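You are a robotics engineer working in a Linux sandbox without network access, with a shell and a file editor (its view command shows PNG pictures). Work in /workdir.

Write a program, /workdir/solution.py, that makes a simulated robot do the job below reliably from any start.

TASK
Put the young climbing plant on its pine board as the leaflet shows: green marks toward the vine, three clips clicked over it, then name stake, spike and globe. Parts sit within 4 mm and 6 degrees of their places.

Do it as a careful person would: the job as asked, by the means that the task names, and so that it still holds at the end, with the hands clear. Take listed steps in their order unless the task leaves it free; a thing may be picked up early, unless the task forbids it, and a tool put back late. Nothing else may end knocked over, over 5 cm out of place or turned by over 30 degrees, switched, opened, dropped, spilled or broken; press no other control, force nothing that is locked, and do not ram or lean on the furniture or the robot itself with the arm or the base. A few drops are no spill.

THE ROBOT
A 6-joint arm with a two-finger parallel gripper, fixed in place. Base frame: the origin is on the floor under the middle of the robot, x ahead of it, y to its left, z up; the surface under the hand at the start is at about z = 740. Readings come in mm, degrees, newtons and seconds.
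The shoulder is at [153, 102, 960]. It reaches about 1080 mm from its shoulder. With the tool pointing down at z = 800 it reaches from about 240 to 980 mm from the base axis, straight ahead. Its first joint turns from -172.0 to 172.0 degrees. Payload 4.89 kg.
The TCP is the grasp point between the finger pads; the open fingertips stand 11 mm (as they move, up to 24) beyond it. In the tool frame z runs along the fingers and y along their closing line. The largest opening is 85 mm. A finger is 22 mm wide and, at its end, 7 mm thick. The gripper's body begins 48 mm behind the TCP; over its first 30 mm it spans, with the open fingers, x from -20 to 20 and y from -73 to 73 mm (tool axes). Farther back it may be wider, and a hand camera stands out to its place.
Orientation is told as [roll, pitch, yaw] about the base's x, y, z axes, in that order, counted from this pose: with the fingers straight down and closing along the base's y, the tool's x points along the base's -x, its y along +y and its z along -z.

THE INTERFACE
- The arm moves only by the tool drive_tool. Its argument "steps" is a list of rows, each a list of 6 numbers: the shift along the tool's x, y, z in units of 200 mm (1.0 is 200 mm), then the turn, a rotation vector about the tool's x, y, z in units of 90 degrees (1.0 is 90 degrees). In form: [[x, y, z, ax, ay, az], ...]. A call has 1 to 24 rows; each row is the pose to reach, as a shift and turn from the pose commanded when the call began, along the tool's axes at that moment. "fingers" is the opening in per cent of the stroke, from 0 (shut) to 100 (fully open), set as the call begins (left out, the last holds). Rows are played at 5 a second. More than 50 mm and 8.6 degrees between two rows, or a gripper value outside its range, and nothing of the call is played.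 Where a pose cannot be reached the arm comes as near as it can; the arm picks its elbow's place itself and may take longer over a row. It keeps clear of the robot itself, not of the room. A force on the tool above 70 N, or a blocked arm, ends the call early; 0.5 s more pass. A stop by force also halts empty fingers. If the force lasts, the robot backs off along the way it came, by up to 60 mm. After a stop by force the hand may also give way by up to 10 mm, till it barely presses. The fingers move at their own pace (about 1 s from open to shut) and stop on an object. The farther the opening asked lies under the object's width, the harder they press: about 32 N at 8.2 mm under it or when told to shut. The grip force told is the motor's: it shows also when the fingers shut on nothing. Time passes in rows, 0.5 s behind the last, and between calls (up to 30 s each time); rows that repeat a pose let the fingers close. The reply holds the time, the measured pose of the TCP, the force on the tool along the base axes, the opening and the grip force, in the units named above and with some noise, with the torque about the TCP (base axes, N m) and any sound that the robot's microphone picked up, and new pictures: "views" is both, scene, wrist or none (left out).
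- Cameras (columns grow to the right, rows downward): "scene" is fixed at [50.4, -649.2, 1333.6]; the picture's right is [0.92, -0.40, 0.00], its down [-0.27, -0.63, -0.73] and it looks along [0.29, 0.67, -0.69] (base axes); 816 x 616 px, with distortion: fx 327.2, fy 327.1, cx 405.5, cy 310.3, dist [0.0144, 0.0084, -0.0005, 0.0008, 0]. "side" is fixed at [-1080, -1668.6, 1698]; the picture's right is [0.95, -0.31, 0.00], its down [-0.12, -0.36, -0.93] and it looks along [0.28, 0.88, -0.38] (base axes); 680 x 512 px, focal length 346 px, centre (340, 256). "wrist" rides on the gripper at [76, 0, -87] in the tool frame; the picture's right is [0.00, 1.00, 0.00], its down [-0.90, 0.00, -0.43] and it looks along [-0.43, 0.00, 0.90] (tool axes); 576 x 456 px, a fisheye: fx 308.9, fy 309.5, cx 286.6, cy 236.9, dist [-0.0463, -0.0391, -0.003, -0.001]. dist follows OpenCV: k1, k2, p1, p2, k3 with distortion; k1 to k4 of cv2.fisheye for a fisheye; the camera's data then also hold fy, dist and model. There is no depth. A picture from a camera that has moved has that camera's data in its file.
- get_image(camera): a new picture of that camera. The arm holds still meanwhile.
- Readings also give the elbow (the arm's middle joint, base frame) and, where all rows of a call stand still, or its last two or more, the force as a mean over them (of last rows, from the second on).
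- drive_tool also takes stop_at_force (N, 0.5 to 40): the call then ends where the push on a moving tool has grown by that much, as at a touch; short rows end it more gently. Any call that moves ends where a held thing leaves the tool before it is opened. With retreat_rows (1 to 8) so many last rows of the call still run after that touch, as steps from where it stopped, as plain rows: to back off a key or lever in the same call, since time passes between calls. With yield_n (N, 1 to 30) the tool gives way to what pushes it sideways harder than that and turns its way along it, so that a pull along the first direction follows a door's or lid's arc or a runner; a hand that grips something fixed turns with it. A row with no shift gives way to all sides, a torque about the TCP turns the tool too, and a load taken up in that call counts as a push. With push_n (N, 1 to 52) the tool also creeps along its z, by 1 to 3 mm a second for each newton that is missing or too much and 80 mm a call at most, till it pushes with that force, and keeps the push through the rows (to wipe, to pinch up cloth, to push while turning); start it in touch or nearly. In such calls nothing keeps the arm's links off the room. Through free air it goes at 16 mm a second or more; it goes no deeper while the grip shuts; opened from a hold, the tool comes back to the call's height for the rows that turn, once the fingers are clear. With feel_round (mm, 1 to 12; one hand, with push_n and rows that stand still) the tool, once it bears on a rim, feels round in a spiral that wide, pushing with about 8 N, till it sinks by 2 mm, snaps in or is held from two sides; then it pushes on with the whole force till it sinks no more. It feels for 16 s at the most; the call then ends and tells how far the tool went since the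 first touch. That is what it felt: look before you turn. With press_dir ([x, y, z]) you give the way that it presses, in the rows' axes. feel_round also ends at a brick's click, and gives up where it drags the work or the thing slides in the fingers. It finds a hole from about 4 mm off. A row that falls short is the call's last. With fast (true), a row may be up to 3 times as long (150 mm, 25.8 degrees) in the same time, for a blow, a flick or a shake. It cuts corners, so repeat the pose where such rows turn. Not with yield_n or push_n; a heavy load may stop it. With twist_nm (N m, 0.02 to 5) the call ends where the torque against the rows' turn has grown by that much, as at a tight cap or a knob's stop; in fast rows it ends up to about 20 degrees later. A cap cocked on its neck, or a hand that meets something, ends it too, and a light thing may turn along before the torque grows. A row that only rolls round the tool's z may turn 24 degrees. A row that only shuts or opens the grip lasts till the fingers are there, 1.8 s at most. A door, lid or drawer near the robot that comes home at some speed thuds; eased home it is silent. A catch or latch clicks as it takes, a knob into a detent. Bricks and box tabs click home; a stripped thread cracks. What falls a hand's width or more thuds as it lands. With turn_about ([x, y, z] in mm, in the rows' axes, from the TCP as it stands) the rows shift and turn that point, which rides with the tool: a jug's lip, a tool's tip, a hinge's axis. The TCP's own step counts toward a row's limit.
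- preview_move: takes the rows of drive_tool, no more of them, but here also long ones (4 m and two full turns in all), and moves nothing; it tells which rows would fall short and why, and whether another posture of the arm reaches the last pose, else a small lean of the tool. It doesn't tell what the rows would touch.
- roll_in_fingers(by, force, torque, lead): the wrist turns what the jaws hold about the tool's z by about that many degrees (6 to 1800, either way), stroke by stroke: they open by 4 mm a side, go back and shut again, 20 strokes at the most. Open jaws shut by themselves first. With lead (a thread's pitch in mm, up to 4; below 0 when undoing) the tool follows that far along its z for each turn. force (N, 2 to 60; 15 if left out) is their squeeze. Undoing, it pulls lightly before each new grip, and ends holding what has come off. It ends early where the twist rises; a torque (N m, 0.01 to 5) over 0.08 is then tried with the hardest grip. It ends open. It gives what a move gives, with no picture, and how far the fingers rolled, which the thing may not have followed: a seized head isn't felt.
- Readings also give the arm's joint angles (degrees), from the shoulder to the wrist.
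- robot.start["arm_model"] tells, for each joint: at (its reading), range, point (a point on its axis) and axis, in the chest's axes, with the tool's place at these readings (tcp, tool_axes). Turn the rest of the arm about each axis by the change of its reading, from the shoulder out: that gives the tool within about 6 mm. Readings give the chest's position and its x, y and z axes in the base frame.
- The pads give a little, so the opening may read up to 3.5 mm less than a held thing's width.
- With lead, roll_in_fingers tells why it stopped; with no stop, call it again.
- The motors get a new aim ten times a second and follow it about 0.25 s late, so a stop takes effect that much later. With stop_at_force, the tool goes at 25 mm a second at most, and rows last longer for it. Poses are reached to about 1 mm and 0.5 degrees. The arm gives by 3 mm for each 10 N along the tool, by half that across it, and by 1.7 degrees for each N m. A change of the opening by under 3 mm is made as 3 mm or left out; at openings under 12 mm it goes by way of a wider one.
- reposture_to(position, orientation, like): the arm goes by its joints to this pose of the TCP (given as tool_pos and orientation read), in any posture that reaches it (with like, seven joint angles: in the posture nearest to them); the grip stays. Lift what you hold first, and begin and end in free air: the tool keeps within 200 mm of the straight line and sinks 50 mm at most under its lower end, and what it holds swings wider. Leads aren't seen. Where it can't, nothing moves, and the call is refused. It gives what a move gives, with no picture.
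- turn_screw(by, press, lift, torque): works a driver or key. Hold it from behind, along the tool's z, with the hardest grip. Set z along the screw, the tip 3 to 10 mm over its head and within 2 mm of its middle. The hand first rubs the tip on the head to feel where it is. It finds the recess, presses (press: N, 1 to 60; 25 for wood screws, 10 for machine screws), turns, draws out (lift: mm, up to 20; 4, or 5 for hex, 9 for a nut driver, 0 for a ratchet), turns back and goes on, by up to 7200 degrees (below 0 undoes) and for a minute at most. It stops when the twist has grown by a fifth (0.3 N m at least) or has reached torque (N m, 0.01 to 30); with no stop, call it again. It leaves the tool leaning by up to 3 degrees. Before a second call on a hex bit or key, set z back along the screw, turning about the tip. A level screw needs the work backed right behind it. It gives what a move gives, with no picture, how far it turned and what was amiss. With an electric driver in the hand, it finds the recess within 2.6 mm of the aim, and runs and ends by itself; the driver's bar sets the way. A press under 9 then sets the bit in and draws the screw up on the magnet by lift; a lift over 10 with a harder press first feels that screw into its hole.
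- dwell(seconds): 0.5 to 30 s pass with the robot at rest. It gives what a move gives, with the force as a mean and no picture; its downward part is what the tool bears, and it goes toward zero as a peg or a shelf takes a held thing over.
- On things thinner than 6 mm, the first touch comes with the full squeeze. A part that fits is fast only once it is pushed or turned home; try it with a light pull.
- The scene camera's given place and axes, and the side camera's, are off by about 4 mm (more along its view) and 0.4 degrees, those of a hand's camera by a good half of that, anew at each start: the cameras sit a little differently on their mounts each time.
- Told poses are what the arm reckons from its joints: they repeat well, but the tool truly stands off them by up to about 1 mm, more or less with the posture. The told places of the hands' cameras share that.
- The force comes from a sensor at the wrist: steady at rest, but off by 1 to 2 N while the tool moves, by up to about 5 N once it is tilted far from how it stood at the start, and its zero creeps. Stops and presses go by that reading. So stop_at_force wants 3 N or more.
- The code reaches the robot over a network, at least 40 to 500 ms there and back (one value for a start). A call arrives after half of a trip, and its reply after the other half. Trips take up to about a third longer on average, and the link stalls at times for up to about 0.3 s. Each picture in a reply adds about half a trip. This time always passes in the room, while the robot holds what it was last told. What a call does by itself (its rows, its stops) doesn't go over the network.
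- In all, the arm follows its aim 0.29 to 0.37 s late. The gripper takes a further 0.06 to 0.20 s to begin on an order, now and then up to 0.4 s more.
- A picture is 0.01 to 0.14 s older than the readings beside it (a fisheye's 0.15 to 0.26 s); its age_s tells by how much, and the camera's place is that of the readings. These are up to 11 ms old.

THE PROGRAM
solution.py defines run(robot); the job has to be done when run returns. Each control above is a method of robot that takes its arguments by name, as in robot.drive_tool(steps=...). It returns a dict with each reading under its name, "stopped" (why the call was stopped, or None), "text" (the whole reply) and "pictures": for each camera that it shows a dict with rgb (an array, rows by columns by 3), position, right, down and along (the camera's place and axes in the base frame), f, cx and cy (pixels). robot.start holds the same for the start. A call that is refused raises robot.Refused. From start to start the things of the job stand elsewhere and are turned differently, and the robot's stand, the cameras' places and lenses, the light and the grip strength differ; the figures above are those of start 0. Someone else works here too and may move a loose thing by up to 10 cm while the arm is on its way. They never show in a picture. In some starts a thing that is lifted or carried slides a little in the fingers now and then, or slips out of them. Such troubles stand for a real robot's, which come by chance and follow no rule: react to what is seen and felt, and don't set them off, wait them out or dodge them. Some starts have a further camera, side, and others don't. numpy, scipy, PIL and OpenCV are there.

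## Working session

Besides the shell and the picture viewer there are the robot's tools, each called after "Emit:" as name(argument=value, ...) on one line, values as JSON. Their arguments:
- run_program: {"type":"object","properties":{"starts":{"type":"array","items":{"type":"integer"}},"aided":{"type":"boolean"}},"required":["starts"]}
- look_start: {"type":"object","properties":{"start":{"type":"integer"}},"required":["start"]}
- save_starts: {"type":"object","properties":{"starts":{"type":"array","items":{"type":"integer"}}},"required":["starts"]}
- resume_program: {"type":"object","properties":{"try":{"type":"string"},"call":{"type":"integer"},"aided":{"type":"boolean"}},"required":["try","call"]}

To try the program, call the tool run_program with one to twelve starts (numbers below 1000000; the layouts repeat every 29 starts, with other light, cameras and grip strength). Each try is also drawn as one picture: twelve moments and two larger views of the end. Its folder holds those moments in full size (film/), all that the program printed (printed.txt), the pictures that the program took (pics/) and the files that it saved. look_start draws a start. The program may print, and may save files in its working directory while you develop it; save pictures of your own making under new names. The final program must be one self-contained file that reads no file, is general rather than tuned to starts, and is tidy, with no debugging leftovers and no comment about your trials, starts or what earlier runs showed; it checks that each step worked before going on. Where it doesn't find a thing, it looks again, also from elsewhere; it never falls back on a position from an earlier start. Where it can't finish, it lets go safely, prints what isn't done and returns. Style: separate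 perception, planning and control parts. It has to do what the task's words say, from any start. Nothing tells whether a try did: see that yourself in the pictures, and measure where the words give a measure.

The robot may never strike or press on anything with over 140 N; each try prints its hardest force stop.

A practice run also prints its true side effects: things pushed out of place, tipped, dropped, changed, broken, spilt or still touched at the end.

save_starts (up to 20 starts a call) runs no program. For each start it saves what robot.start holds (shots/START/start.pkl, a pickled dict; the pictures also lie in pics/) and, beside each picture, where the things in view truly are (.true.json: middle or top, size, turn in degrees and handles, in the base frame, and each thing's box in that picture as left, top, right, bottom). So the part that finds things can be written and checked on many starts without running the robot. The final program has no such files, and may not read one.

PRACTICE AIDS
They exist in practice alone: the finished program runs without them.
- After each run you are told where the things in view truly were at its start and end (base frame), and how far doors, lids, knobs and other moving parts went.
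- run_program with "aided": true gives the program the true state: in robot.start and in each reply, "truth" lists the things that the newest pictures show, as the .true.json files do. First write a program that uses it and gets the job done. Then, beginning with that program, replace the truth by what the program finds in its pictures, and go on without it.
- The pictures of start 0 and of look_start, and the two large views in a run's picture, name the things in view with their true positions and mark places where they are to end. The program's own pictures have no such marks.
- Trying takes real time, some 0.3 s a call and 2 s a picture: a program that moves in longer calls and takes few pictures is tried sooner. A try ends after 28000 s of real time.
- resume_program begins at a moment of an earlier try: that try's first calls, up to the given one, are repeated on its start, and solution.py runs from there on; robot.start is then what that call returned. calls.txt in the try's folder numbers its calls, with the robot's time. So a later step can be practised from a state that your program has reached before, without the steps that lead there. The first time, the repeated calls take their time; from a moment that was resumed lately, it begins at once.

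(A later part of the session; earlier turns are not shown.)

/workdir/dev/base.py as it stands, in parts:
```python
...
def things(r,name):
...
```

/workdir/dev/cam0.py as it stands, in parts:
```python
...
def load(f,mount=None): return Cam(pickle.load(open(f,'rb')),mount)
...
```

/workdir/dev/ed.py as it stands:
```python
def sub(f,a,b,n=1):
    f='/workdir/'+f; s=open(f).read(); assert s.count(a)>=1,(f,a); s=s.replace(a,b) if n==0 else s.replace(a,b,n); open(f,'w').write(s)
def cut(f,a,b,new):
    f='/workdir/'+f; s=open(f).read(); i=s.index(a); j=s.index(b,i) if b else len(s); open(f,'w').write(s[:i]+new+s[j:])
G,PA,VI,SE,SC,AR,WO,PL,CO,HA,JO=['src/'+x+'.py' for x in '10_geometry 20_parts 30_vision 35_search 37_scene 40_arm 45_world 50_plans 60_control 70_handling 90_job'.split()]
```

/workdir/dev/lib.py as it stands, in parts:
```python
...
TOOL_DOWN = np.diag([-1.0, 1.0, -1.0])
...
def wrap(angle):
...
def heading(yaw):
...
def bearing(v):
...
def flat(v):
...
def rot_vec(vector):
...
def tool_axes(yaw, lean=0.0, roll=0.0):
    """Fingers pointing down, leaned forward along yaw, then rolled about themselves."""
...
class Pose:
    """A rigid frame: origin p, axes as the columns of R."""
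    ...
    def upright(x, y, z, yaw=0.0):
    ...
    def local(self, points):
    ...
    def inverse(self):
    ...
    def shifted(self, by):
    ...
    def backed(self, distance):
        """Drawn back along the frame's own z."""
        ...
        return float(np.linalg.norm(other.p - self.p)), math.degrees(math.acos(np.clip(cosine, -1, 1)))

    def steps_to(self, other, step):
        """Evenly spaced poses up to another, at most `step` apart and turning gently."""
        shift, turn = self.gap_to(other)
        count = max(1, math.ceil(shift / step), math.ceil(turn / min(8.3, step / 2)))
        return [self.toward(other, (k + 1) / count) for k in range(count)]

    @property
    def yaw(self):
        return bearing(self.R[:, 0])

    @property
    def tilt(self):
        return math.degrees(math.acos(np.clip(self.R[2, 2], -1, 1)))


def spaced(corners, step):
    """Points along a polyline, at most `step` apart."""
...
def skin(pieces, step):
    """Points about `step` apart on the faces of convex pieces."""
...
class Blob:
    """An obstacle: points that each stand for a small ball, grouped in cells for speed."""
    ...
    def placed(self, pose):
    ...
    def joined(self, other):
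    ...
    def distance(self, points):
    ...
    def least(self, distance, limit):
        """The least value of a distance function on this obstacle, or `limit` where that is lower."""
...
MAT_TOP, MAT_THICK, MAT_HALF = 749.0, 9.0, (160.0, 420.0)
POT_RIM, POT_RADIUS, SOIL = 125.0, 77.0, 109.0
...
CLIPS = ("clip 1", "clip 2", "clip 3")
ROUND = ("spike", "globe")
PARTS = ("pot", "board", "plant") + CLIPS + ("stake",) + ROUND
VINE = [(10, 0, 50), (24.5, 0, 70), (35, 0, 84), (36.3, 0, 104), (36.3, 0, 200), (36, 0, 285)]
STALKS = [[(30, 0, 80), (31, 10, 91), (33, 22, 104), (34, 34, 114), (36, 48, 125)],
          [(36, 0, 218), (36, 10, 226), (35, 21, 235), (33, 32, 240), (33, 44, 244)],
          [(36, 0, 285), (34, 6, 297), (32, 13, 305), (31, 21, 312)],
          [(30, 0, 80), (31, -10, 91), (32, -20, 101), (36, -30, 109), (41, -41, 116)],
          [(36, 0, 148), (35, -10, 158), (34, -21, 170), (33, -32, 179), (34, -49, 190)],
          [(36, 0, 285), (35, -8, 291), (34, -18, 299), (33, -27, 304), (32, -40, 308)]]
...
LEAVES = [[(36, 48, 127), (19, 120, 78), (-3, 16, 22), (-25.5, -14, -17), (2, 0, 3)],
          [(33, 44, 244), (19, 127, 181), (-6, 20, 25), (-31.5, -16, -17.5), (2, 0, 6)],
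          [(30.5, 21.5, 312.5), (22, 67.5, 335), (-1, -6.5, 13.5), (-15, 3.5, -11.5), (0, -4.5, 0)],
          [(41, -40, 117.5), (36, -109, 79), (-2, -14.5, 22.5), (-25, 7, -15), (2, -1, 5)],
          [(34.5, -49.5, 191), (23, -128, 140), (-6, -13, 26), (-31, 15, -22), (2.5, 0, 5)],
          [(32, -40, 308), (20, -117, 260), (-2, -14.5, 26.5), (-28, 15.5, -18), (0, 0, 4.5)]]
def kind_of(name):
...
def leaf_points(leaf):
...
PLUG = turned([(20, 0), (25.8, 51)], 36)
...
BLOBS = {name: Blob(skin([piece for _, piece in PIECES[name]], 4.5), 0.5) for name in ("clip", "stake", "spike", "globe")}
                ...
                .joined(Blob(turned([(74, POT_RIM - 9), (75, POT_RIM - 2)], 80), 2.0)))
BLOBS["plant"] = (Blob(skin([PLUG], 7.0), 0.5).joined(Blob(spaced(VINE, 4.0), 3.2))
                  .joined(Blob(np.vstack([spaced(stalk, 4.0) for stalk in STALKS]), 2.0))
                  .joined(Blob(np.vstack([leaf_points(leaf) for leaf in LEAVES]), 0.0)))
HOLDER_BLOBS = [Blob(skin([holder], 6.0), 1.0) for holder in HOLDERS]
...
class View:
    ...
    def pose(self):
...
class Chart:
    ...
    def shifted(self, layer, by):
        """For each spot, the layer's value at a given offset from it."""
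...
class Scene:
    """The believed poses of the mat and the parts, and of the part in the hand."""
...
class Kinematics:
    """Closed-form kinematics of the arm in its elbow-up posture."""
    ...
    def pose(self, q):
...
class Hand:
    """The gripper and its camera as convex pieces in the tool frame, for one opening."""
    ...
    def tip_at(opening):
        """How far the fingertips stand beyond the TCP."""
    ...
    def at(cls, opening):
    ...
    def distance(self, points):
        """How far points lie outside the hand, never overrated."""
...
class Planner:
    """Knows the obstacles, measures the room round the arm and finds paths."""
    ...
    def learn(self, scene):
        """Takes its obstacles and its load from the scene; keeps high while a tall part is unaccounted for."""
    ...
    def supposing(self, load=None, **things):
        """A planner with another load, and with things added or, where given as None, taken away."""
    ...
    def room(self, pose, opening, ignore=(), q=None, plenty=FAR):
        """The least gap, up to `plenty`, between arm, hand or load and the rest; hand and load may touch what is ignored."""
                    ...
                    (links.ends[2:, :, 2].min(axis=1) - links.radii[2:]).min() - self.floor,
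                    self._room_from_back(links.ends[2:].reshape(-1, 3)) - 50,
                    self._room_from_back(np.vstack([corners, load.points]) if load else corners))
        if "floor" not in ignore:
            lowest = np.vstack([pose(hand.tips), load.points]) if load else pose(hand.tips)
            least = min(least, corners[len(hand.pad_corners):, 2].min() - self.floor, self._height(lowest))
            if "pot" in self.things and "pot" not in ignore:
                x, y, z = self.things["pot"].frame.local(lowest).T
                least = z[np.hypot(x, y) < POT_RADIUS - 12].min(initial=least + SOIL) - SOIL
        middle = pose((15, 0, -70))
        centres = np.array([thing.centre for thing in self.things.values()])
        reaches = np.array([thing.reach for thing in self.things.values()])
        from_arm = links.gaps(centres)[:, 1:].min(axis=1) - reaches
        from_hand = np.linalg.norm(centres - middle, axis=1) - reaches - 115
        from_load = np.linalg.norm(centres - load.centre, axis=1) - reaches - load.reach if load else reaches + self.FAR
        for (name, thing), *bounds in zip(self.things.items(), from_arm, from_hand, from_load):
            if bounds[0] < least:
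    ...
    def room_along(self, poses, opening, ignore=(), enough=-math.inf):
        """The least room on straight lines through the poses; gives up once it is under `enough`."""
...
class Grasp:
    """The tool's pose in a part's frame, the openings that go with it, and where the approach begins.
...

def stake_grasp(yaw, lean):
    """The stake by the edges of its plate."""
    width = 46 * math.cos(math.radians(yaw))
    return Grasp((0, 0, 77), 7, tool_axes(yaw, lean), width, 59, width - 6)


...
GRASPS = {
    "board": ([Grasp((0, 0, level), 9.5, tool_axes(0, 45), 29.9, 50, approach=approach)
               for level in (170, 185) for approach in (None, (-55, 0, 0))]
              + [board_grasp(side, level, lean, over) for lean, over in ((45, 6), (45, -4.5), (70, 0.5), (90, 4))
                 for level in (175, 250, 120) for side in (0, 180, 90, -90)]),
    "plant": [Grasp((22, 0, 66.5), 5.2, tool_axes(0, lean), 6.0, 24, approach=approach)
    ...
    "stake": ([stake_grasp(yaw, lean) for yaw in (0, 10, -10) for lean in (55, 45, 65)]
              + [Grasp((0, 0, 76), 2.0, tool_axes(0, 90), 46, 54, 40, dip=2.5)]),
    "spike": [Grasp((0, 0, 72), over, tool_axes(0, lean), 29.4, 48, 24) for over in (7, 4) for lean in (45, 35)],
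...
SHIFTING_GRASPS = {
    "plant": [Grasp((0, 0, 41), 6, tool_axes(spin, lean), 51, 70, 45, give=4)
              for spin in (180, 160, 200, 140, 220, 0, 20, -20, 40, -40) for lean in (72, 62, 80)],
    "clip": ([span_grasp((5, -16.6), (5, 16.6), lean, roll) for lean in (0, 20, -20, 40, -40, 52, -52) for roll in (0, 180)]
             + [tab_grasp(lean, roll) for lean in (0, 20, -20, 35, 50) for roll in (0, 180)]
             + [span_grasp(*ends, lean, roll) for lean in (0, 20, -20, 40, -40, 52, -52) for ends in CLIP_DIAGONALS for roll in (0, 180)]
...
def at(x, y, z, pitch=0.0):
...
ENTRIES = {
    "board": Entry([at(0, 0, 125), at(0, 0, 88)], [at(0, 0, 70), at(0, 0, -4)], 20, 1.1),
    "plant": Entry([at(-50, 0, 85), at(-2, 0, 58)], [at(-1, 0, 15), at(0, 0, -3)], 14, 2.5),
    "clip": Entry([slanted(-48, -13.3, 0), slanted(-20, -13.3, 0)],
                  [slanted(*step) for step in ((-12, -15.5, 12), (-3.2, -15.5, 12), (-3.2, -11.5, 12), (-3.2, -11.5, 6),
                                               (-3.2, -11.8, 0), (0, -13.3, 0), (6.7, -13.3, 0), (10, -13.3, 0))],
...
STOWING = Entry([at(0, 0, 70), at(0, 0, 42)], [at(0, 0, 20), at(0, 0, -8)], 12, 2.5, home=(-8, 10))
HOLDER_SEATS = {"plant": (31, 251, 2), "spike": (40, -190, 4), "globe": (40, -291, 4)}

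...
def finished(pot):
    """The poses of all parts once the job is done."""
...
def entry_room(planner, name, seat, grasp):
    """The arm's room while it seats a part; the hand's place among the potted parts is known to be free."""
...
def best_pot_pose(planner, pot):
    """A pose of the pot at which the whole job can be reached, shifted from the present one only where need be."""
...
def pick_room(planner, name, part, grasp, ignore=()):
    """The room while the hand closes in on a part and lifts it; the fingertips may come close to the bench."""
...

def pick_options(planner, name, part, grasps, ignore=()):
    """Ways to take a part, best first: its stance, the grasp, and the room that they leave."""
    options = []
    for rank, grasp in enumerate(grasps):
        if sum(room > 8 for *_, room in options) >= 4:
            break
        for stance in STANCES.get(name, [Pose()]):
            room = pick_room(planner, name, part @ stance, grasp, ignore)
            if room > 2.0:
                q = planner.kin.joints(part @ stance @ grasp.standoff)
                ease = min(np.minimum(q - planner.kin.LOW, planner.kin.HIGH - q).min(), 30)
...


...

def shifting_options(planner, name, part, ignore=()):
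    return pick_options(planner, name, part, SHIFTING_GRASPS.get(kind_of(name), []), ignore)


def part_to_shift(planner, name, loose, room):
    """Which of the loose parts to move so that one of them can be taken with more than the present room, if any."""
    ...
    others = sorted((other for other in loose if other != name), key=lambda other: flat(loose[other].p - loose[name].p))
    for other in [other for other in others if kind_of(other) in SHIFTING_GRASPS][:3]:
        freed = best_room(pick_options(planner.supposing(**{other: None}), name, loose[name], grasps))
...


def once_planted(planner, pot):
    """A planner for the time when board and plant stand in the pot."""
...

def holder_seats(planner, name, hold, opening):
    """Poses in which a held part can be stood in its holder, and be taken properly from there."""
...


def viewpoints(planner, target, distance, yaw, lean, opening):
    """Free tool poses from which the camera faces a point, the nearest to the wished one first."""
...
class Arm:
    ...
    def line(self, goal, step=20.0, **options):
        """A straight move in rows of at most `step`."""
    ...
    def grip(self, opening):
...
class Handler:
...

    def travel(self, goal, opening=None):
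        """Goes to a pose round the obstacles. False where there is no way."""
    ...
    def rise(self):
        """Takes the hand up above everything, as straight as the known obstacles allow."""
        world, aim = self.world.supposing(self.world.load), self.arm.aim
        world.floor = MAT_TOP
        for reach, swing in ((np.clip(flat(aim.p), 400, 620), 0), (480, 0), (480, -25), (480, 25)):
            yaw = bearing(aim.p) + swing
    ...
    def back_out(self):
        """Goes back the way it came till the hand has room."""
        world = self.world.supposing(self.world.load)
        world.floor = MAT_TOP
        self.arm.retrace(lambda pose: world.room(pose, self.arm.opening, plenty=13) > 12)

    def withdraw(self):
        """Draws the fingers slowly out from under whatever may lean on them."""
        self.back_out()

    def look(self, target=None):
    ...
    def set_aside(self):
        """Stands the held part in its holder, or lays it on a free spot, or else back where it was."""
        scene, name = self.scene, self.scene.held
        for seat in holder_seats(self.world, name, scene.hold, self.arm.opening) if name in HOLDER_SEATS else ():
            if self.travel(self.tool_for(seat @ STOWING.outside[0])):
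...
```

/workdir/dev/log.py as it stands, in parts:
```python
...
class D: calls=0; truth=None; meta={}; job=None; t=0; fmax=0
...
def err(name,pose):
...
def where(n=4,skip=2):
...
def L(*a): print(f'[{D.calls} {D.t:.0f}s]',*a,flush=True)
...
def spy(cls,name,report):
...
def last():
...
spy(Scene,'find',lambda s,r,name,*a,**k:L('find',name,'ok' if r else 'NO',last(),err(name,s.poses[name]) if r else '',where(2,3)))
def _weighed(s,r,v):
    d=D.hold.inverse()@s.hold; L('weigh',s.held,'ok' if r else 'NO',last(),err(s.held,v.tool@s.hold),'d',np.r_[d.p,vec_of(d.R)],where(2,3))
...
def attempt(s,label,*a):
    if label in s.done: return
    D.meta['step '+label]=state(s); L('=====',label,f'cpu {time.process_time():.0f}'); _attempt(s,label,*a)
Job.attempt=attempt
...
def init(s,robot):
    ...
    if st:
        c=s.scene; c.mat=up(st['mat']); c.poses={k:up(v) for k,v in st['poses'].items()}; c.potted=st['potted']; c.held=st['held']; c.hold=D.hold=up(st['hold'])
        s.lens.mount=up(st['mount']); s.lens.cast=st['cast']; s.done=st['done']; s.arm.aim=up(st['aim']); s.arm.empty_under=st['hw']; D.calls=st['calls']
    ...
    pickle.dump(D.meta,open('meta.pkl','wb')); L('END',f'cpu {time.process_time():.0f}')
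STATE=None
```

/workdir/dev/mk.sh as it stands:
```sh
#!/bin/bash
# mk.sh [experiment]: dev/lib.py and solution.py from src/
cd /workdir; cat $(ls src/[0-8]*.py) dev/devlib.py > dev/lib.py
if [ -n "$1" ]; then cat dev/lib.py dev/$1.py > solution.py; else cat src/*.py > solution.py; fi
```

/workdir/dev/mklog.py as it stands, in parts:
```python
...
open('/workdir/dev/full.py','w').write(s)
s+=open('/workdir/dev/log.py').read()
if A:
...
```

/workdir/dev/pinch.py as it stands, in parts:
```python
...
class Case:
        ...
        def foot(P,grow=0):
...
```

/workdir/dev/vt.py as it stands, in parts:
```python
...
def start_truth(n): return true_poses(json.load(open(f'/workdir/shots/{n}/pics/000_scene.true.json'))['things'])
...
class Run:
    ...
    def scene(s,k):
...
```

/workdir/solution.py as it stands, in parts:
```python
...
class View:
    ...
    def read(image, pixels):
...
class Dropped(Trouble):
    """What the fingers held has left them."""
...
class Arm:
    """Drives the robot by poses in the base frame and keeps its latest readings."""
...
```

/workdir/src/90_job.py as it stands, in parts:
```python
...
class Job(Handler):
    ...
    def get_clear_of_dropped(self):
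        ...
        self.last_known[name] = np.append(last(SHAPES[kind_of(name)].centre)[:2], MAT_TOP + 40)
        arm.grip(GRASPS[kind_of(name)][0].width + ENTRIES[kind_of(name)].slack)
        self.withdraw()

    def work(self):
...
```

View /workdir/v/a.png

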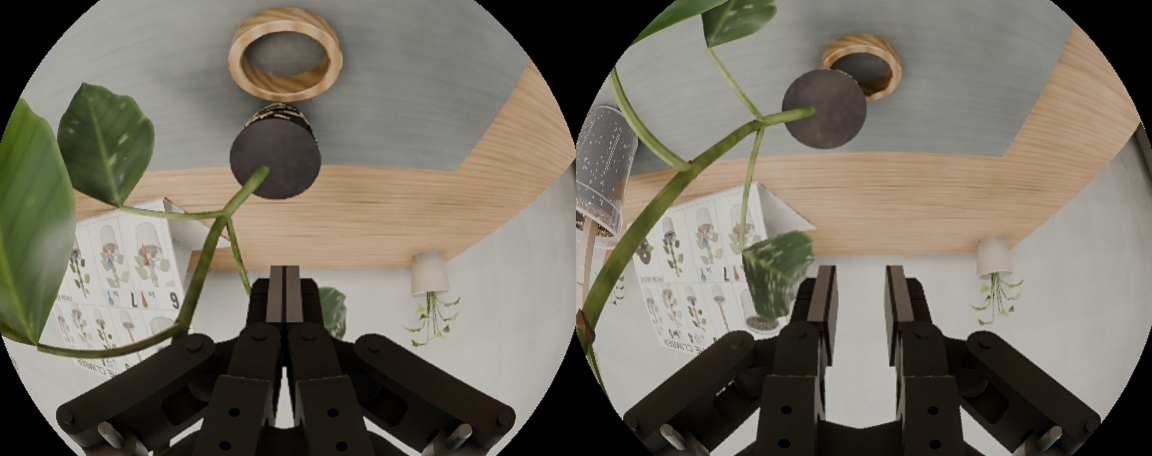

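```bash
cd /workdir/dev; cat > /tmp/e3.py <<'EOF'
from ed import *
sub(PA,'''BLOBS["plant"] = (Blob(skin([PLUG], 7.0), 0.5).joined(Blob(spaced(VINE, 4.0), 3.2))
                  .joined(Blob(np.vstack([spaced(stalk, 4.0) for stalk in STALKS]), 2.0))
                  .joined(Blob(np.vstack([leaf_points(leaf) for leaf in LEAVES]), 0.0)))''',
'''FOLIAGE = (Blob(np.vstack([spaced(stalk, 4.0) for stalk in STALKS]), 2.0)
           .joined(Blob(np.vstack([leaf_points(leaf) for leaf in LEAVES]), 0.0)))
BLOBS["plant"] = Blob(skin([PLUG], 7.0), 0.5).joined(Blob(spaced(VINE, 4.0), 3.2)).joined(FOLIAGE)''')
sub(PL,'''def stake_grasp(''','''def vine_grasps():
    """The plant by a bare stretch of its vine, from every side on which its leaves leave room."""
    vine = spaced(VINE, 4.0)
    for (lean, over), level, side in itertools.product(((45, 6), (70, 6), (90, 6), (45, -3), (90, 1.5)), (124, 198, 256), range(0, 360, 20)):
        grasp = Grasp((36.3, 0, level), over, tool_axes(side + 180, lean), 5.6, 24)
        points = np.vstack([FOLIAGE.points, vine[np.abs(vine[:, 2] - level) > 25]])
        if min(Hand.at(grasp.spread).distance(grasp.pose.backed(by).local(points)).min() for by in (0, 20, 40, 60)) > 5:
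            yield grasp


def stake_grasp(''')
cut(PL,'    "plant": [Grasp((0, 0, 41)','    "clip": ([span','''    "plant": list(vine_grasps()),
''')
sub(PL,'''+ [Grasp((0, 0, 76), 2.0, tool_axes(0, 90), 46, 54, 40, dip=2.5)]),''','''+ [Grasp((2, 0, 76), 0, tool_axes(0, 68), 46, 54, 41, dip=2.5)]),''')
sub(PL,'''def viewpoints(''','''def withdrawal(planner, tool, opening):
    """Poses that swing the fingers down and draw them back, out from under whatever may lean on the hand."""
    along, wrist = tool.R[:, 2], tool.backed(200).p
    axes = rot_vec(-Pose(R=tool.R @ TOOL_DOWN).tilt * np.cross(Z, heading(bearing(along))) * -1) @ tool.R
    hanging = Pose((*wrist[:2], max(wrist[2] - 200, MAT_TOP + 50)), axes)
    start = min(planner.room(tool, opening) - 2, 6)
    for back, swing in itertools.product((170, 120, 70, 20), (0, 30, -30, 60, -60)):
        goal = hanging.shifted(-back * heading(bearing(along) + swing))
        if planner.room_along([tool, goal, goal], opening, enough=start) >= start:
            return goal
    return None


def viewpoints(''')
sub(PL,'''    axes = rot_vec(-Pose(R=tool.R @ TOOL_DOWN).tilt * np.cross(Z, heading(bearing(along))) * -1) @ tool.R
''','''    axes = rot_vec(Pose(R=tool.R @ TOOL_DOWN).tilt * heading(bearing(along) + 90)) @ tool.R
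''')
sub(PL,'"""Poses that swing the fingers down and draw them back, out from under whatever may lean on the hand."""','"""The end of a move that swings the fingers down and back, out from under whatever may lean on the hand."""')
sub(HA,'''    def travel(self''','''    @property
    def known_world(self):
        """A planner that takes no heed of parts that are unaccounted for."""
        world = self.world.supposing(self.world.load)
        world.floor = MAT_TOP
        return world

    def travel(self''')
sub(HA,'''        world, aim = self.world.supposing(self.world.load), self.arm.aim
        world.floor = MAT_TOP
''','''        world, aim = self.known_world, self.arm.aim
''')
sub(HA,'''        world = self.world.supposing(self.world.load)
        world.floor = MAT_TOP
        self.arm.retrace''','''        world = self.known_world
        self.arm.retrace''')
sub(HA,'''        """Draws the fingers slowly out from under whatever may lean on them."""
        self.back_out()
''','''        """Draws the hand slowly out from under whatever may lean on it."""
        goal = withdrawal(self.known_world, self.arm.aim, self.arm.opening)
        if goal is None:
            self.back_out()
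        else:
            self.arm.line(goal, 12)
''')
sub(JO,'''        arm.grip(GRASPS[kind_of(name)][0].width + ENTRIES[kind_of(name)].slack)
        self.withdraw()
''','''        if name in ("board", "plant") and not seated:
            self.withdraw()
        else:
            arm.grip(GRASPS[kind_of(name)][0].width + ENTRIES[kind_of(name)].slack)
            self.back_out()
''')
EOF
PYTHONPATH=. python3 /tmp/e3.py; cd ..; dev/mk.sh; cd dev; cat > t39.py <<'EOF'
import time; t=time.time()
from vt import *
print('import',time.time()-t)
G=SHIFTING_GRASPS['plant']; print(len(G))
d={}
for g in G:
    z=g.pose.R[:,2]; lean=round(math.degrees(math.acos(-z[2]))); tip=g.pose((0,0,Hand.tip_at(5.6))); d.setdefault((lean,int(round(tip[2]))),[]).append(round(bearing(z)))
for k,v in d.items(): print(k,v)
for n in range(0,29,3):
    st=pickle.load(open(f'/workdir/shots/{n}/start.pkl','rb')); W=start_truth(n); sc=Scene(); sc.mat=W.pop('mat')
    sc.poses={('clip '+str(int(k[4])+1) if k.startswith('clip') else k):v for k,v in W.items()}
    pl=Planner(Kinematics(st)); pl.learn(sc); pot=best_pot_pose(pl,sc.poses['pot']); sc.poses['pot']=pot; F=finished(pot); sc.poses['board']=F['board']; pl.learn(sc)
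    p2=once_planted(pl,pot)
    st=[round(entry_room(p2,'stake',F['stake'],Grasp((2,0,76),0,tool_axes(0,lean),46,54,41)),1) for lean in (60,64,68,72,76)]
    sc.poses.pop('plant'); sc.held='plant'; out=[]; t=time.time()
    for g in G[:14:2]+G[20::8]:
        sc.hold=g.pose.inverse(); pl.learn(sc); s=next(holder_seats(pl,'plant',sc.hold,6),None); out.append('-' if s is None else round(wrap(s.yaw-bearing(s.p))))
    print(n,st,out,round(time.time()-t))
EOF
OMP_NUM_THREADS=1 python3 t39.py
```

```text
import 2.731116533279419
70
(45, 120) [180, -160, -140, 160]
(45, 194) [180, 140, 160]
(45, 252) [180, -160, -140, -120, 160]
(70, 122) [180, -160, 0, 160]
(70, 196) [180, -160, -140, 0, 20, 140, 160]
(70, 254) [180, -160, -140, -120, -40, -20, 140, 160]
(90, 124) [180, 180, 0]
(90, 198) [180, -160, -140, 0, 160, 180, -160, -140, 0, 20, 160]
(90, 256) [180, -160, 0, 140, 160, 180, -160, 0, 140, 160]
(45, 126) [180, -160, -140, 0, 160]
(45, 200) [180, -160, 0, 140, 160]
(45, 258) [180, -160, -140, -120, 160]
0 [25, 25, 25, 25, 25] [15, 0, 15, 30, 0, 0, 45, 0, 0, '-', 0, 15, '-', '-'] 1
3 [25, 25, 25, 25, 25] [15, 0, 15, -15, 0, 0, 75, 0, 0, '-', 0, 15, '-', '-'] 1
6 [25, 25, 25, 25, 25] [15, 0, 15, -15, 0, 0, -75, 0, 0, '-', 0, 15, '-', '-'] 1
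9 [25, 25, 25, 25, 25] ['-', '-', '-', '-', '-', 45, '-', 0, 0, '-', '-', '-', '-', '-'] 3
12 [25, 25, 25, 25, 25] [15, 0, 15, -15, 0, 0, 45, 0, 0, '-', 0, 15, '-', '-'] 1
15 [25, 25, 25, 25, 25] [30, 30, 30, 30, 30, -30, 75, 30, -30, '-', 30, 30, '-', '-'] 2
18 [25, 25, 25, 25, 25] [15, 0, 15, 30, 0, 0, -75, 0, 0, '-', 0, 15, '-', '-'] 1
21 [25, 25, 25, 25, 25] [15, 0, 15, 30, 15, 0, -75, 0, 0, '-', 0, 45, '-', '-'] 1
24 [25, 25, 25, -inf, -inf] [30, -15, 30, 30, 30, -15, -75, 30, -15, '-', -15, 30, '-', '-'] 1
27 [25, 25, 25, 25, 25] [15, 0, 15, 30, 0, 0, 75, 0, 0, '-', 0, 15, '-', '-'] 1
```

```bash
cd /workdir/dev; cat > t40.py <<'EOF'
from vt import *
G=SHIFTING_GRASPS['plant']
tot=[]
for n in range(0,29):
    st=pickle.load(open(f'/workdir/shots/{n}/start.pkl','rb')); W=start_truth(n); sc=Scene(); sc.mat=W.pop('mat')
    sc.poses={('clip '+str(int(k[4])+1) if k.startswith('clip') else k):v for k,v in W.items()}
    pl=Planner(Kinematics(st)); pl.learn(sc); pot=best_pot_pose(pl,sc.poses['pot']); sc.poses['pot']=pot; F=finished(pot); sc.poses['board']=F['board']
    P=sc.poses.pop('plant'); sc.held='plant'; sc.hold=G[0].pose.inverse(); pl.learn(sc); e=pl.supposing(); place=pl.mat(HOLDER_SEATS['plant'])
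    a=b=c=''
    for turn in range(-180,180,15):
        seat=Pose.upright(*place,bearing(place)+turn)
        a+='o' if min(BLOBS['plant'].placed(seat).least(t.distance,10) for k,t in pl.things.items() if k in PARTS)>8 else '.'
        tools=[seat@p@G[0].pose for p in STOWING.outside+[Pose()]]
        b+='o' if e.room_along(tools+[tools[-1].backed(62)],18,enough=2)>2 else '.'
        c+='o' if pick_room(e,'plant',seat,GRASPS['plant'][0])>2 else '+' if max(pick_room(e,'plant',seat,g) for g in GRASPS['plant'])>2 else '.'
    print(n,round(flat(place)),a,b,c)
EOF
OMP_NUM_THREADS=1 python3 t40.py
```

```text
0 572 oooooooooooooooooooooooo oooooo.......ooooooooooo +ooooooooooooooooo++++..
1 607 oooooooooooooooooooooooo ooooooo......ooooooooooo .ooooooooooooooooooooo+.
2 522 oooooooooooooooooooooooo ..ooooooo....oooooooooo. .ooooooooooo++oooooooo..
3 578 oooooooooooooooooooooooo oooooooo.....ooooooooooo .ooooooooooooooooooo+++.
4 558 oooooooooooooooooooooooo oooooooo.....ooooooooooo .ooooooooooooooooooo+++.
5 527 oooooooooooooooooooooooo ..oooooo.....oooooooooo. .ooooooooooo++ooooo++++.
6 580 oooooooooooooooooooooooo oooooooo.....ooooooooooo .ooooooooooooooooooo+++.
7 730 oooooooooooooooooooooooo ooooo...........oooooooo .+ooooooooooooooo+++..o.
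8 531 oooooooooooooooooooooooo ..ooooooo....ooooooooooo .ooooooooooo+oooooooo+..
9 898 oooooooooooooooooooooooo ooo...............oooooo .....+oooooooooo........
10 526 oooooooooooooooooooooooo ..oooooo.....oooooooooo. .ooooooooooo++oooooo++..
11 587 oooooooooooooooooooooooo ooooooooo....ooooooooooo .oooooooooooooooooooo++.
12 567 oooooooooooooooooooooooo oooooo.......ooooooooooo .ooooooooooooooooo+o+++.
13 586 oooooooooooooooooooooooo ooooooooo....ooooooooooo .oooooooooooooooooooo++.
14 560 oooooooooooooooooooooooo oooooo.......ooooooooooo +ooooooooooooooooo++++..
15 505 oooooooooooooooooooooooo ..oooooo.....oooooooooo. .oooooooooo+++ooooo+++..
16 549 oooooooooooooooooooooooo ooooooo......ooooooooooo .ooooooooooooooooo+++++.
17 713 oooooooooooooooooooooooo oooo............oooooooo .++ooooooooooooo++......
18 554 oooooooooooooooooooooooo ooooooooo....ooooooooooo +oooooooooooooooooooo+..
19 536 oooooooooooooooooooooooo ..ooooooo....ooooooooooo .ooooooooooooooooooooo+.
20 583 oooooooooooooooooooooooo ooooooooo....ooooooooooo .ooooooooooooooooooo+++.
21 645 oooooooooooooooooooooooo ooooooooo....ooooooooooo .ooooooooooooooooooo+++.
22 589 oooooooooooooooooooooooo ooooo........ooooooooooo .oooooooooooooooo+++..+.
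23 572 oooooooooooooooooooooooo oooooooo.....ooooooooooo .oooooooooooooooooo++++.
24 514 oooooooooooooooooooooooo ..oooooo.....oooooooooo. .ooooooooooo++oooooo++..
25 548 oooooooooooooooooooooooo .ooooooo.....ooooooooooo .ooooooooooooooooooo+++.
26 560 oooooooooooooooooooooooo oooooo.......ooooooooooo .ooooooooooooooooo+++++.
27 586 oooooooooooooooooooooooo oooooooo.....ooooooooooo .ooooooooooooooooooo+++.
28 560 oooooooooooooooooooooooo oooooo.......ooooooooooo .ooooooooooooooooo+.++..
```

```bash
cd /workdir/dev; cat > /tmp/e4.py <<'EOF'
from ed import *
sub(PL,'''HOLDER_SEATS = {"plant": (31, 251, 2), "spike": (40, -190, 4), "globe": (40, -291, 4)}''',
'''# Where a part can be stood on the mat: in its holder, or the plant also on its own foot.
STANDS = {"plant": [(31, 251, 2), (-30, 150, 2), (-30, 0, 2), (-30, -120, 2)], "spike": [(40, -190, 4)], "globe": [(40, -291, 4)]}''')
cut(PL,'def holder_seats','def withdrawal','''def standing_seats(planner, name, hold, opening):
    """Poses in which a held part can be stood up, and be taken properly from there."""
    empty = planner.supposing(**{name: None})
    for place in planner.mat(STANDS.get(name, np.zeros((0, 3)))):
        others = [thing for other, thing in empty.things.items() if other in PARTS or flat(thing.centre - place) > 10]
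        for turn in sorted(range(-165, 181, 15), key=abs):
            seat = Pose.upright(*place, bearing(place) + turn)
            tools = [seat @ pose @ hold.inverse() for pose in STOWING.outside + [Pose()]]
            way = tools + [tools[-1].backed(62)]
            if (all(empty.room(tool, opening + STOWING.slack, plenty=3) > 2 for tool in way)
                    and min(BLOBS[name].placed(seat).least(thing.distance, 10) for thing in others) > 8
                    and empty.room_along(way, opening + STOWING.slack, enough=2) > 2
                    and pick_room(empty, name, seat, GRASPS[name][0]) > 4):
                yield seat


''')
sub(PL,'''def pick_options(planner, name, part, grasps, ignore=()):''','''def pick_options(planner, name, part, grasps, ignore=(), usable=lambda grasp: True):''')
sub(PL,'''            if room > 2.0:
''','''            if room > 2.0 and usable(grasp):
''')
cut(PL,'def shifting_options','def part_to_shift','''def shifting_options(planner, name, part):
    """Ways to take a part only to move it; the plant only so that it can be stood up."""
    def usable(grasp):
        return name != "plant" or any(standing_seats(planner, name, grasp.pose.inverse(), grasp.width))

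    return pick_options(planner, name, part, SHIFTING_GRASPS.get(kind_of(name), []), usable=usable)


''')
sub(PL,'if kind_of(other) in SHIFTING_GRASPS][:3]','if other in CLIPS + ROUND][:3]')
sub(HA,'holder_seats(self.world, name, scene.hold, self.arm.opening) if name in HOLDER_SEATS else ():','itertools.islice(standing_seats(self.world, name, scene.hold, self.arm.opening), 6):')
sub(HA,'"""Stands the held part in its holder, or lays','"""Stands the held part up, or lays')
EOF
PYTHONPATH=. python3 /tmp/e4.py; cd ..; dev/mk.sh; cd dev; (OMP_NUM_THREADS=1 python3 fake.py 0 9 > /tmp/f1.txt 2>&1 &); OMP_NUM_THREADS=1 python3 fake.py 5 14; sleep 5; cat /tmp/f1.txt
```

```text
clip 1: found no way to squeeze clip 1
clip 1: found no way to squeeze clip 1
clip 1: found no way to squeeze clip 1
clip 1: found no way to squeeze clip 1
FAILED found no way to squeeze clip 1
5 78c 35p 185s cpu 47 bo:0/19 pl:0/34 cl1:0/21 NOWAY click NOWAY click NOWAY click NOWAY click 
clip 1: found no way to squeeze clip 1
clip 1: found no way to squeeze clip 1
clip 1: found no way to squeeze clip 1
clip 1: found no way to squeeze clip 1
FAILED found no way to squeeze clip 1
14 113c 45p 276s cpu 125 cl1:s3/28 cl2:s1/29 NOWAY look_at NOWAY look_at NOWAY look_at NOWAY look_at NOVIEW ('board',) NOWAY look_at NOWAY look_at NOWAY look_at bo:0/48 pl:0/34 cl1:0/21 NOWAY click NOWAY click NOWAY click NOWAY click {'REACH travel/travel/look_at'}
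clip 1: found no way to squeeze clip 1
clip 1: found no way to squeeze clip 1
clip 1: found no way to squeeze clip 1
clip 1: found no way to squeeze clip 1
FAILED found no way to squeeze clip 1
0 90c 39p 206s cpu 49 cl1:s0/17 bo:0/48 pl:0/34 cl1:0/21 NOWAY click NOWAY click NOWAY click NOWAY click 
clip 2: found no way to squeeze clip 2
clip 2: found no way to squeeze clip 2
clip 2: found no way to squeeze clip 2
clip 2: found no way to squeeze clip 2
FAILED found no way to squeeze clip 2
9 126c 48p 309s cpu 122 cl2:s29/10 bo:3/21 pl:0/34 cl1:0/21 NOWAY look_at NOWAY look_at NOWAY look_at NOWAY look_at NOVIEW ('clip 2',) NOWAY look_at NOWAY look_at NOWAY look_at NOWAY look_at NOVIEW () NOWAY look_at cl2:0/6 NOWAY click NOWAY click NOWAY click NOWAY click 
```

```bash
cd /workdir/dev; python3 - <<'EOF'
from ed import *
sub(WO,'least = z[np.hypot(x, y) < POT_RADIUS - 12].min(initial=least + SOIL) - SOIL','least = min(least, z[np.hypot(x, y) < POT_RADIUS - 12].min(initial=math.inf) - SOIL)')
EOF
./mk.sh; cd dev 2>/dev/null; cd /workdir/dev; (OMP_NUM_THREADS=1 python3 fake.py 0 9 > /tmp/f1.txt 2>&1 &); OMP_NUM_THREADS=1 python3 fake.py 5 14; sleep 15; cat /tmp/f1.txt
```

```text
5 200c 69p 448s cpu 24 bo:0/19 pl:0/34 cl1:0/21 cl2:3/29 cl3:s1/60 cl3:0/21 st:0/46 sp:0/12 gl:0/30 
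14 226c 78p 525s cpu 28 cl1:s3/28 cl2:s1/29 bo:0/48 pl:0/34 cl1:0/21 cl2:0/21 cl3:3/21 st:0/46 sp:s2/60 sp:0/15 gl:0/35 
0 210c 73p 467s cpu 25 cl1:s0/17 bo:0/48 pl:0/34 cl1:0/21 cl2:1/12 cl3:s0/58 cl3:0/21 st:0/46 sp:0/17 gl:0/35 
9 214c 73p 505s cpu 27 cl2:s29/10 bo:3/21 pl:0/34 cl1:0/21 cl2:0/6 cl3:s0/23 cl3:0/21 st:0/46 sp:0/60 gl:0/14 
```

```bash
cd /workdir; python3 - <<'EOF'
s=open('dev/log.py').read()
s=s.replace("c.potted=st['potted'];","c.potted=st['potted']; c.shares={k:1.0 for k in PARTS};")
s=s.replace("def _weighed(","spy(Scene,'find_fallen',lambda s,r,name,*a,**k:L('FALLEN',name,'ok' if r else 'NO',last(),f'{s.shares[name]:.2f} '+err(name,s.poses[name])+f' up{s.poses[name].R[2].round(2).tolist()}' if r else '',where(2,3)))\ndef _weighed(")
s=s.replace("    if label in s.done: return\n","    if label in s.done or ORDER and label not in ['look','pot']+ORDER: return\n")
s=s.replace("STATE=None","""STATE=None; ORDER=None; DROPS={}
_play=Arm.play
def play(s,poses,**k):
    j=D.job; name=j.scene.held; caller=sys._getframe(1).f_code.co_name; above=sys._getframe(2).f_code.co_name
    spec=DROPS.get(name) and DROPS[name][0]
    if spec is not None and spec!=[] and s.empty_under is not None and (spec==0 and (caller,above)==('line','pick') or spec>0 and (caller,above)==('travel','seat')):
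        DROPS[name].pop(0); n=len(poses) if spec==0 else max(1,round(spec*len(poses))); _play(s,poses[:n],**k); L('FORCED DROP',name,s.aim.p)
        e,s.empty_under=s.empty_under,None; _play(s,[s.aim]*3,fingers=min(100,(s.opening+16)/.85)); s.empty_under=None; raise Dropped('forced')
    return _play(s,poses,**k)
Arm.play=play
""")
open('dev/log.py','w').write(s)
EOF
echo "" > dev/none.py; python3 dev/mklog.py 034_start1 plant -x none "ORDER=['plant']"; tail -3 solution.py | cut -c1-100
```

```text
resume at call 70


ORDER=['plant']
```

Emit:
resume_program(try="034_start1", call=70, aided=true)

```text
start 1: the program ran to its end; ended at 341 s after 81 calls; force stops 0; side effects: none; picture: runs/037_start1/film.png
truly, at the start (base frame, mm): filled nursery pot middle [784.0, 34.0, 811.0], turned 38.0 degrees; notched pine board middle [480.0, 125.0, 767.0], turned 44.0 degrees; young climbing plant middle [559.0, 256.0, 918.0], turned -46.0 degrees; white name stake middle [883.0, -265.0, 797.0], turned -46.0 degrees; clay watering spike middle [833.0, -85.0, 788.0], turned -22.0 degrees; blue watering globe middle [978.0, -77.0, 797.0], turned -19.0 degrees; green vine clip middle [619.0, -83.0, 756.0], turned -108.0 degrees; green vine clip middle [889.0, -312.0, 756.0], turned 103.0 degrees; green vine clip middle [879.0, -123.0, 756.0], turned -48.0 degrees; staking kit board middle [705.0, 50.0, 761.0], turned -46.0 degrees
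truly, at the end (base frame, mm): filled nursery pot middle [785.0, 36.0, 811.0], turned 11.0 degrees; notched pine board middle [780.0, 65.0, 979.0], turned 11.0 degrees; young climbing plant middle [786.0, 28.0, 980.0], turned 12.0 degrees; white name stake middle [883.0, -265.0, 797.0], turned -46.0 degrees; clay watering spike middle [833.0, -85.0, 788.0], turned -22.0 degrees; blue watering globe middle [978.0, -77.0, 797.0], turned -19.0 degrees; green vine clip middle [619.0, -83.0, 756.0], turned -108.0 degrees; green vine clip middle [889.0, -312.0, 756.0], turned 103.0 degrees; green vine clip middle [879.0, -123.0, 756.0], turned -48.0 degrees
.3] w 24.2 g 0.1 p [602.2, 120.5, 811.1] 
[106 252s]  move grip<pick<pick F [-2.2  0.6  0.5] w 5.9 g 38.6 p [602.2, 120.4, 811.2] 
[108 254s] weigh plant ok 0.73/121 e[ 0.9  0.3 -2.3] y-16.1 t98/97 d [ 0.4 -2.  -1.2 -1.1 -0.1 -0.1] pick<pick
[109 261s]  move travel<set_aside<make_room F [ 0.9  0.3 -1. ] w 5.9 g 39.0 p [626.1, 266.6, 968.8] 
[111 264s] weigh plant ok 0.76/118 e[-0.9 -2.   0.3] y0.4 t0/1 d [ 0.4 -2.  -1.2 -1.1 -0.1 -0.1] insert<set_aside
[115 268s] weigh plant ok 0.8/121 e[-1.4 -2.7  0.9] y0.4 t0/1 d [ 0.4 -2.  -1.2 -1.1 -0.1 -0.1] insert<set_aside
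[119 275s]  move line<insert<set_aside F [ 1.3 -0.6 -1. ] w 5.9 g 38.2 p [590.9, 281.3, 908.7] 
[120 277s]  move line<insert<set_aside F [ 0.9 -0.5  1.2] w 5.9 g 38.2 p [590.6, 280.5, 887.7] stopped in row 8: the force on the tool changed by as much as was aske
[121 279s]  move grip<release<insert F [ 0.8 -0.7  0.1] w 17.9 g 0.1 p [590.6, 280.5, 887.7] 
[125 292s] track plant ok 0.86/127 e[-0.1 -0.1  0. ] y0.8 t0/0 look_closely<locate
[125 292s] PICK plant 0 tilt 0 room 34
[126 294s]  move grip<travel<pick F [-0.1 -0.6  0.9] w 23.8 g 0.1 p [540.2, 176.2, 932.2] 
[128 297s] track plant ok 0.82/103 e[-0.5 -1.1  0.2] y0.2 t0/0 pick<pick
[132 304s]  move line<pick<pick F [-0.5 -0.7  0. ] w 23.8 g 0.0 p [559.5, 255.1, 829.3] 
[133 306s]  move grip<pick<pick F [-0.6 -0.8  0.1] w 5.9 g 38.3 p [559.5, 255.1, 829.3] 
[135 308s] weigh plant ok 0.78/88 e[-2.  -1.5  0.6] y0.0 t1/0 d [ 1.3 -0.2 -0.1 -0.1 -1.   0.1] pick<pick
[138 318s] weigh plant ok 0.8/88 e[-0.2 -2.6  1.3] y-0.5 t0/2 d [ 1.3 -0.2 -0.1 -0.1 -1.   0.1] insert<seat
[138 318s] track pot ok 0.94/118 e[0.2 0.7 0.8] y0.6 t0/0 sight_seat<insert
[142 322s] weigh plant ok 0.69/87 e[ 0.1 -2.6  1.2] y0.4 t0/1 d [ 1.3 -0.2 -0.1 -0.1 -1.   0.1] insert<seat
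[142 322s] track pot ok 0.96/194 e[-0.1  0.6  1. ] y0.7 t0/0 sight_seat<insert
[146 330s]  move line<insert<seat F [-2.1  0.  -1.1] w 5.9 g 38.6 p [786.3, 28.7, 905.9] 
[147 332s]  move line<insert<seat F [-1.3 -0.4  0.4] w 5.9 g 38.4 p [786.3, 29.6, 891.8] stopped in row 6: the force on the tool changed by as much as was aske
[148 334s]  move grip<release<insert F [-1.2 -0.2  0. ] w 19.9 g 0.0 p [786.3, 29.6, 891.8] 
[150 336s] track pot ok 0.89/199 e[-0.1  0.9  0.7] y0.8 t0/0 sits<seat
[150 336s] track plant ok 0.66/92 e[3.5 0.9 0.4] y2.5 t2/0 sits<seat
[150 336s] SITS plant True [1.6 3.2]
[151 341s]  move rise<stand_clear F [ 1.4 -0.7 -0.4] w 19.9 g 0.0 p [620.7, -9.9, 1260.8] 
[151 341s] END cpu 27
```

```bash
cd /workdir; head -30 runs/037_start1/printed.txt | cut -c1-170
```

```text
[70 0s] ===== plant cpu 3
[72 174s] track plant ok 0.86/127 e[-0.3  0.4 -0.1] y0.9 t0/0 look_closely<locate
[72 174s] PICK plant 0 tilt 0 room 34
[73 177s]  move grip<travel<pick F [-0.4 -0.7  0.2] w 24.2 g 0.0 p [546.1, 174.3, 931.9] 
[75 179s] track plant ok 0.86/103 e[-0.7 -1.   0.6] y0.3 t0/0 pick<pick
[77 184s]  move line<pick<pick F [-0.4 -0.5  0.2] w 24.2 g 0.0 p [558.7, 255.2, 829.7] 
[78 186s]  move grip<pick<pick F [-0.7 -1.4  0.1] w 5.9 g 38.7 p [558.6, 255.2, 829.7] 
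[79 188s]  move line<pick<pick F [-1.4 -0.9 -0.7] w 0.0 g 31.6 p [558.5, 255.8, 904.1] stopped in row 9: the held thing left the tool; the commanded pose is now the measu
plant: it slipped out of the fingers
[90 208s] find plant NO 0.25/76  search<locate
[90 208s] FALLEN plant ok 0.81/143 0.75 e[ 0.  -2.2 -2.6] y2.4 t97/97 up[0.99, 0.01, -0.13] search<locate
[92 225s] track plant ok 0.77/188 e[ 0.6 -0.7 -2.2] y-11.1 t97/97 look_closely<locate
[98 234s] track plant ok 0.8/181 e[ 0.1 -1.3 -1.4] y-16.6 t97/97 refind<locate
[98 234s] PICK plant s0 tilt 0 room 39
[99 239s]  move grip<travel<pick F [ 1.8 -1.5 -0.4] w 24.2 g 0.1 p [519.5, 290.1, 963.4] 
[100 243s]  move travel<pick<pick F [-2.8 -0.5 -0.2] w 24.2 g 0.1 p [595.8, 71.3, 849.6] 
[101 243s] track plant ok 0.64/157 e[ 0.  -1.  -1.2] y-16.9 t97/97 pick<pick
[105 250s]  move line<pick<pick F [-2.3  0.2 -0.3] w 24.2 g 0.1 p [602.2, 120.5, 811.1] 
[106 252s]  move grip<pick<pick F [-2.2  0.6  0.5] w 5.9 g 38.6 p [602.2, 120.4, 811.2] 
[108 254s] weigh plant ok 0.73/121 e[ 0.9  0.3 -2.3] y-16.1 t98/97 d [ 0.4 -2.  -1.2 -1.1 -0.1 -0.1] pick<pick
[109 261s]  move travel<set_aside<make_room F [ 0.9  0.3 -1. ] w 5.9 g 39.0 p [626.1, 266.6, 968.8] 
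[111 264s] weigh plant ok 0.76/118 e[-0.9 -2.   0.3] y0.4 t0/1 d [ 0.4 -2.  -1.2 -1.1 -0.1 -0.1] insert<set_aside
[115 268s] weigh plant ok 0.8/121 e[-1.4 -2.7  0.9] y0.4 t0/1 d [ 0.4 -2.  -1.2 -1.1 -0.1 -0.1] insert<set_aside
[119 275s]  move line<insert<set_aside F [ 1.3 -0.6 -1. ] w 5.9 g 38.2 p [590.9, 281.3, 908.7] 
[120 277s]  move line<insert<set_aside F [ 0.9 -0.5  1.2] w 5.9 g 38.2 p [590.6, 280.5, 887.7] stopped in row 8: the force on the tool changed by as much as was aske
[121 279s]  move grip<release<insert F [ 0.8 -0.7  0.1] w 17.9 g 0.1 p [590.6, 280.5, 887.7] 
[125 292s] track plant ok 0.86/127 e[-0.1 -0.1  0. ] y0.8 t0/0 look_closely<locate
[125 292s] PICK plant 0 tilt 0 room 34
[126 294s]  move grip<travel<pick F [-0.1 -0.6  0.9] w 23.8 g 0.1 p [540.2, 176.2, 932.2] 
[128 297s] track plant ok 0.82/103 e[-0.5 -1.1  0.2] y0.2 t0/0 pick<pick
```

View /workdir/runs/037_start1/film.png

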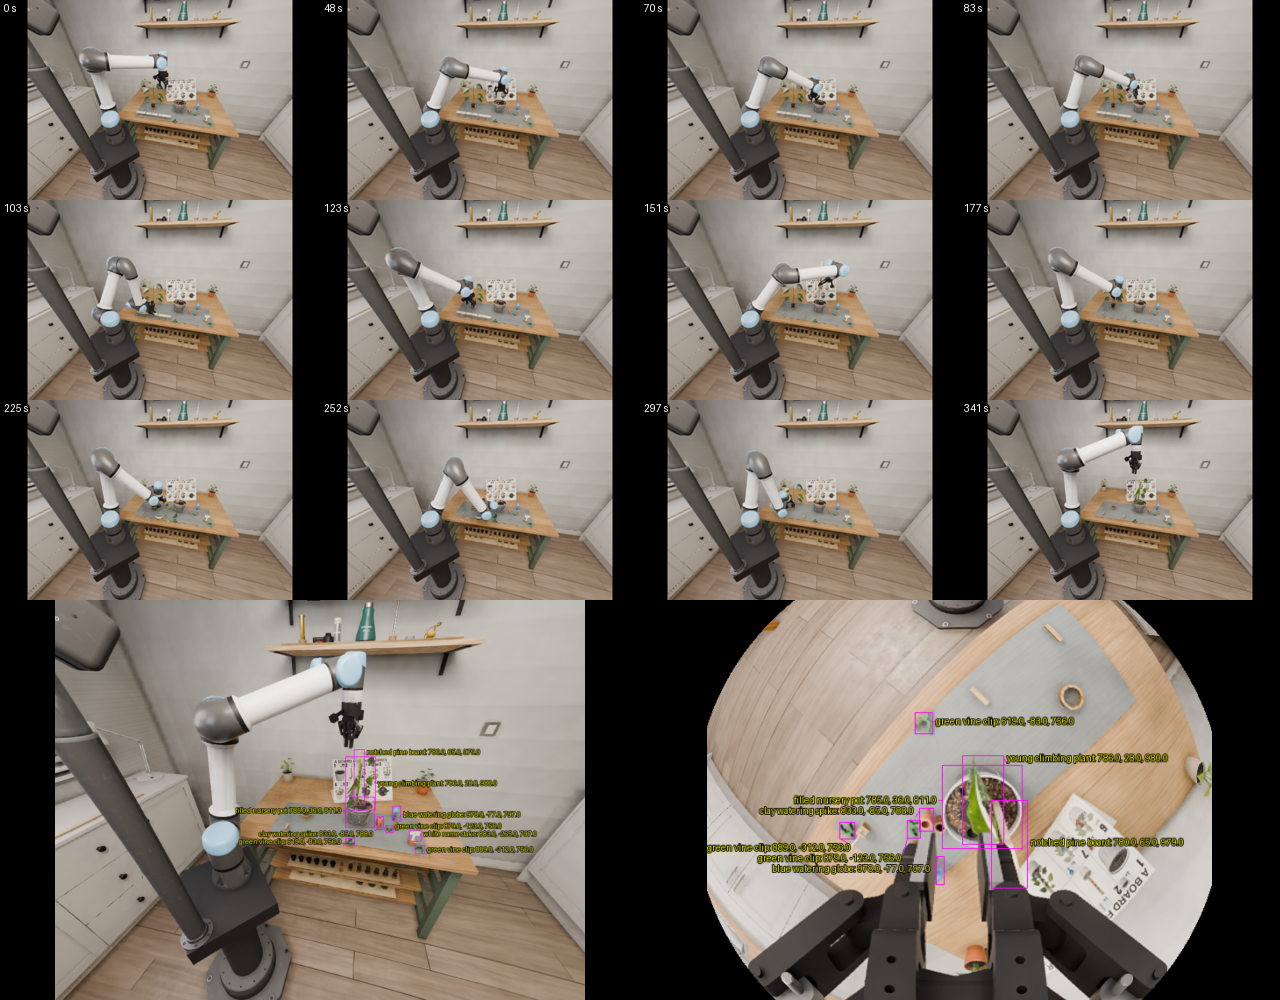

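```bash
cd /workdir; python3 dev/mklog.py 034_start3 "clip 2" -x none "ORDER=['clip 2']"
```

```text
resume at call 169
```

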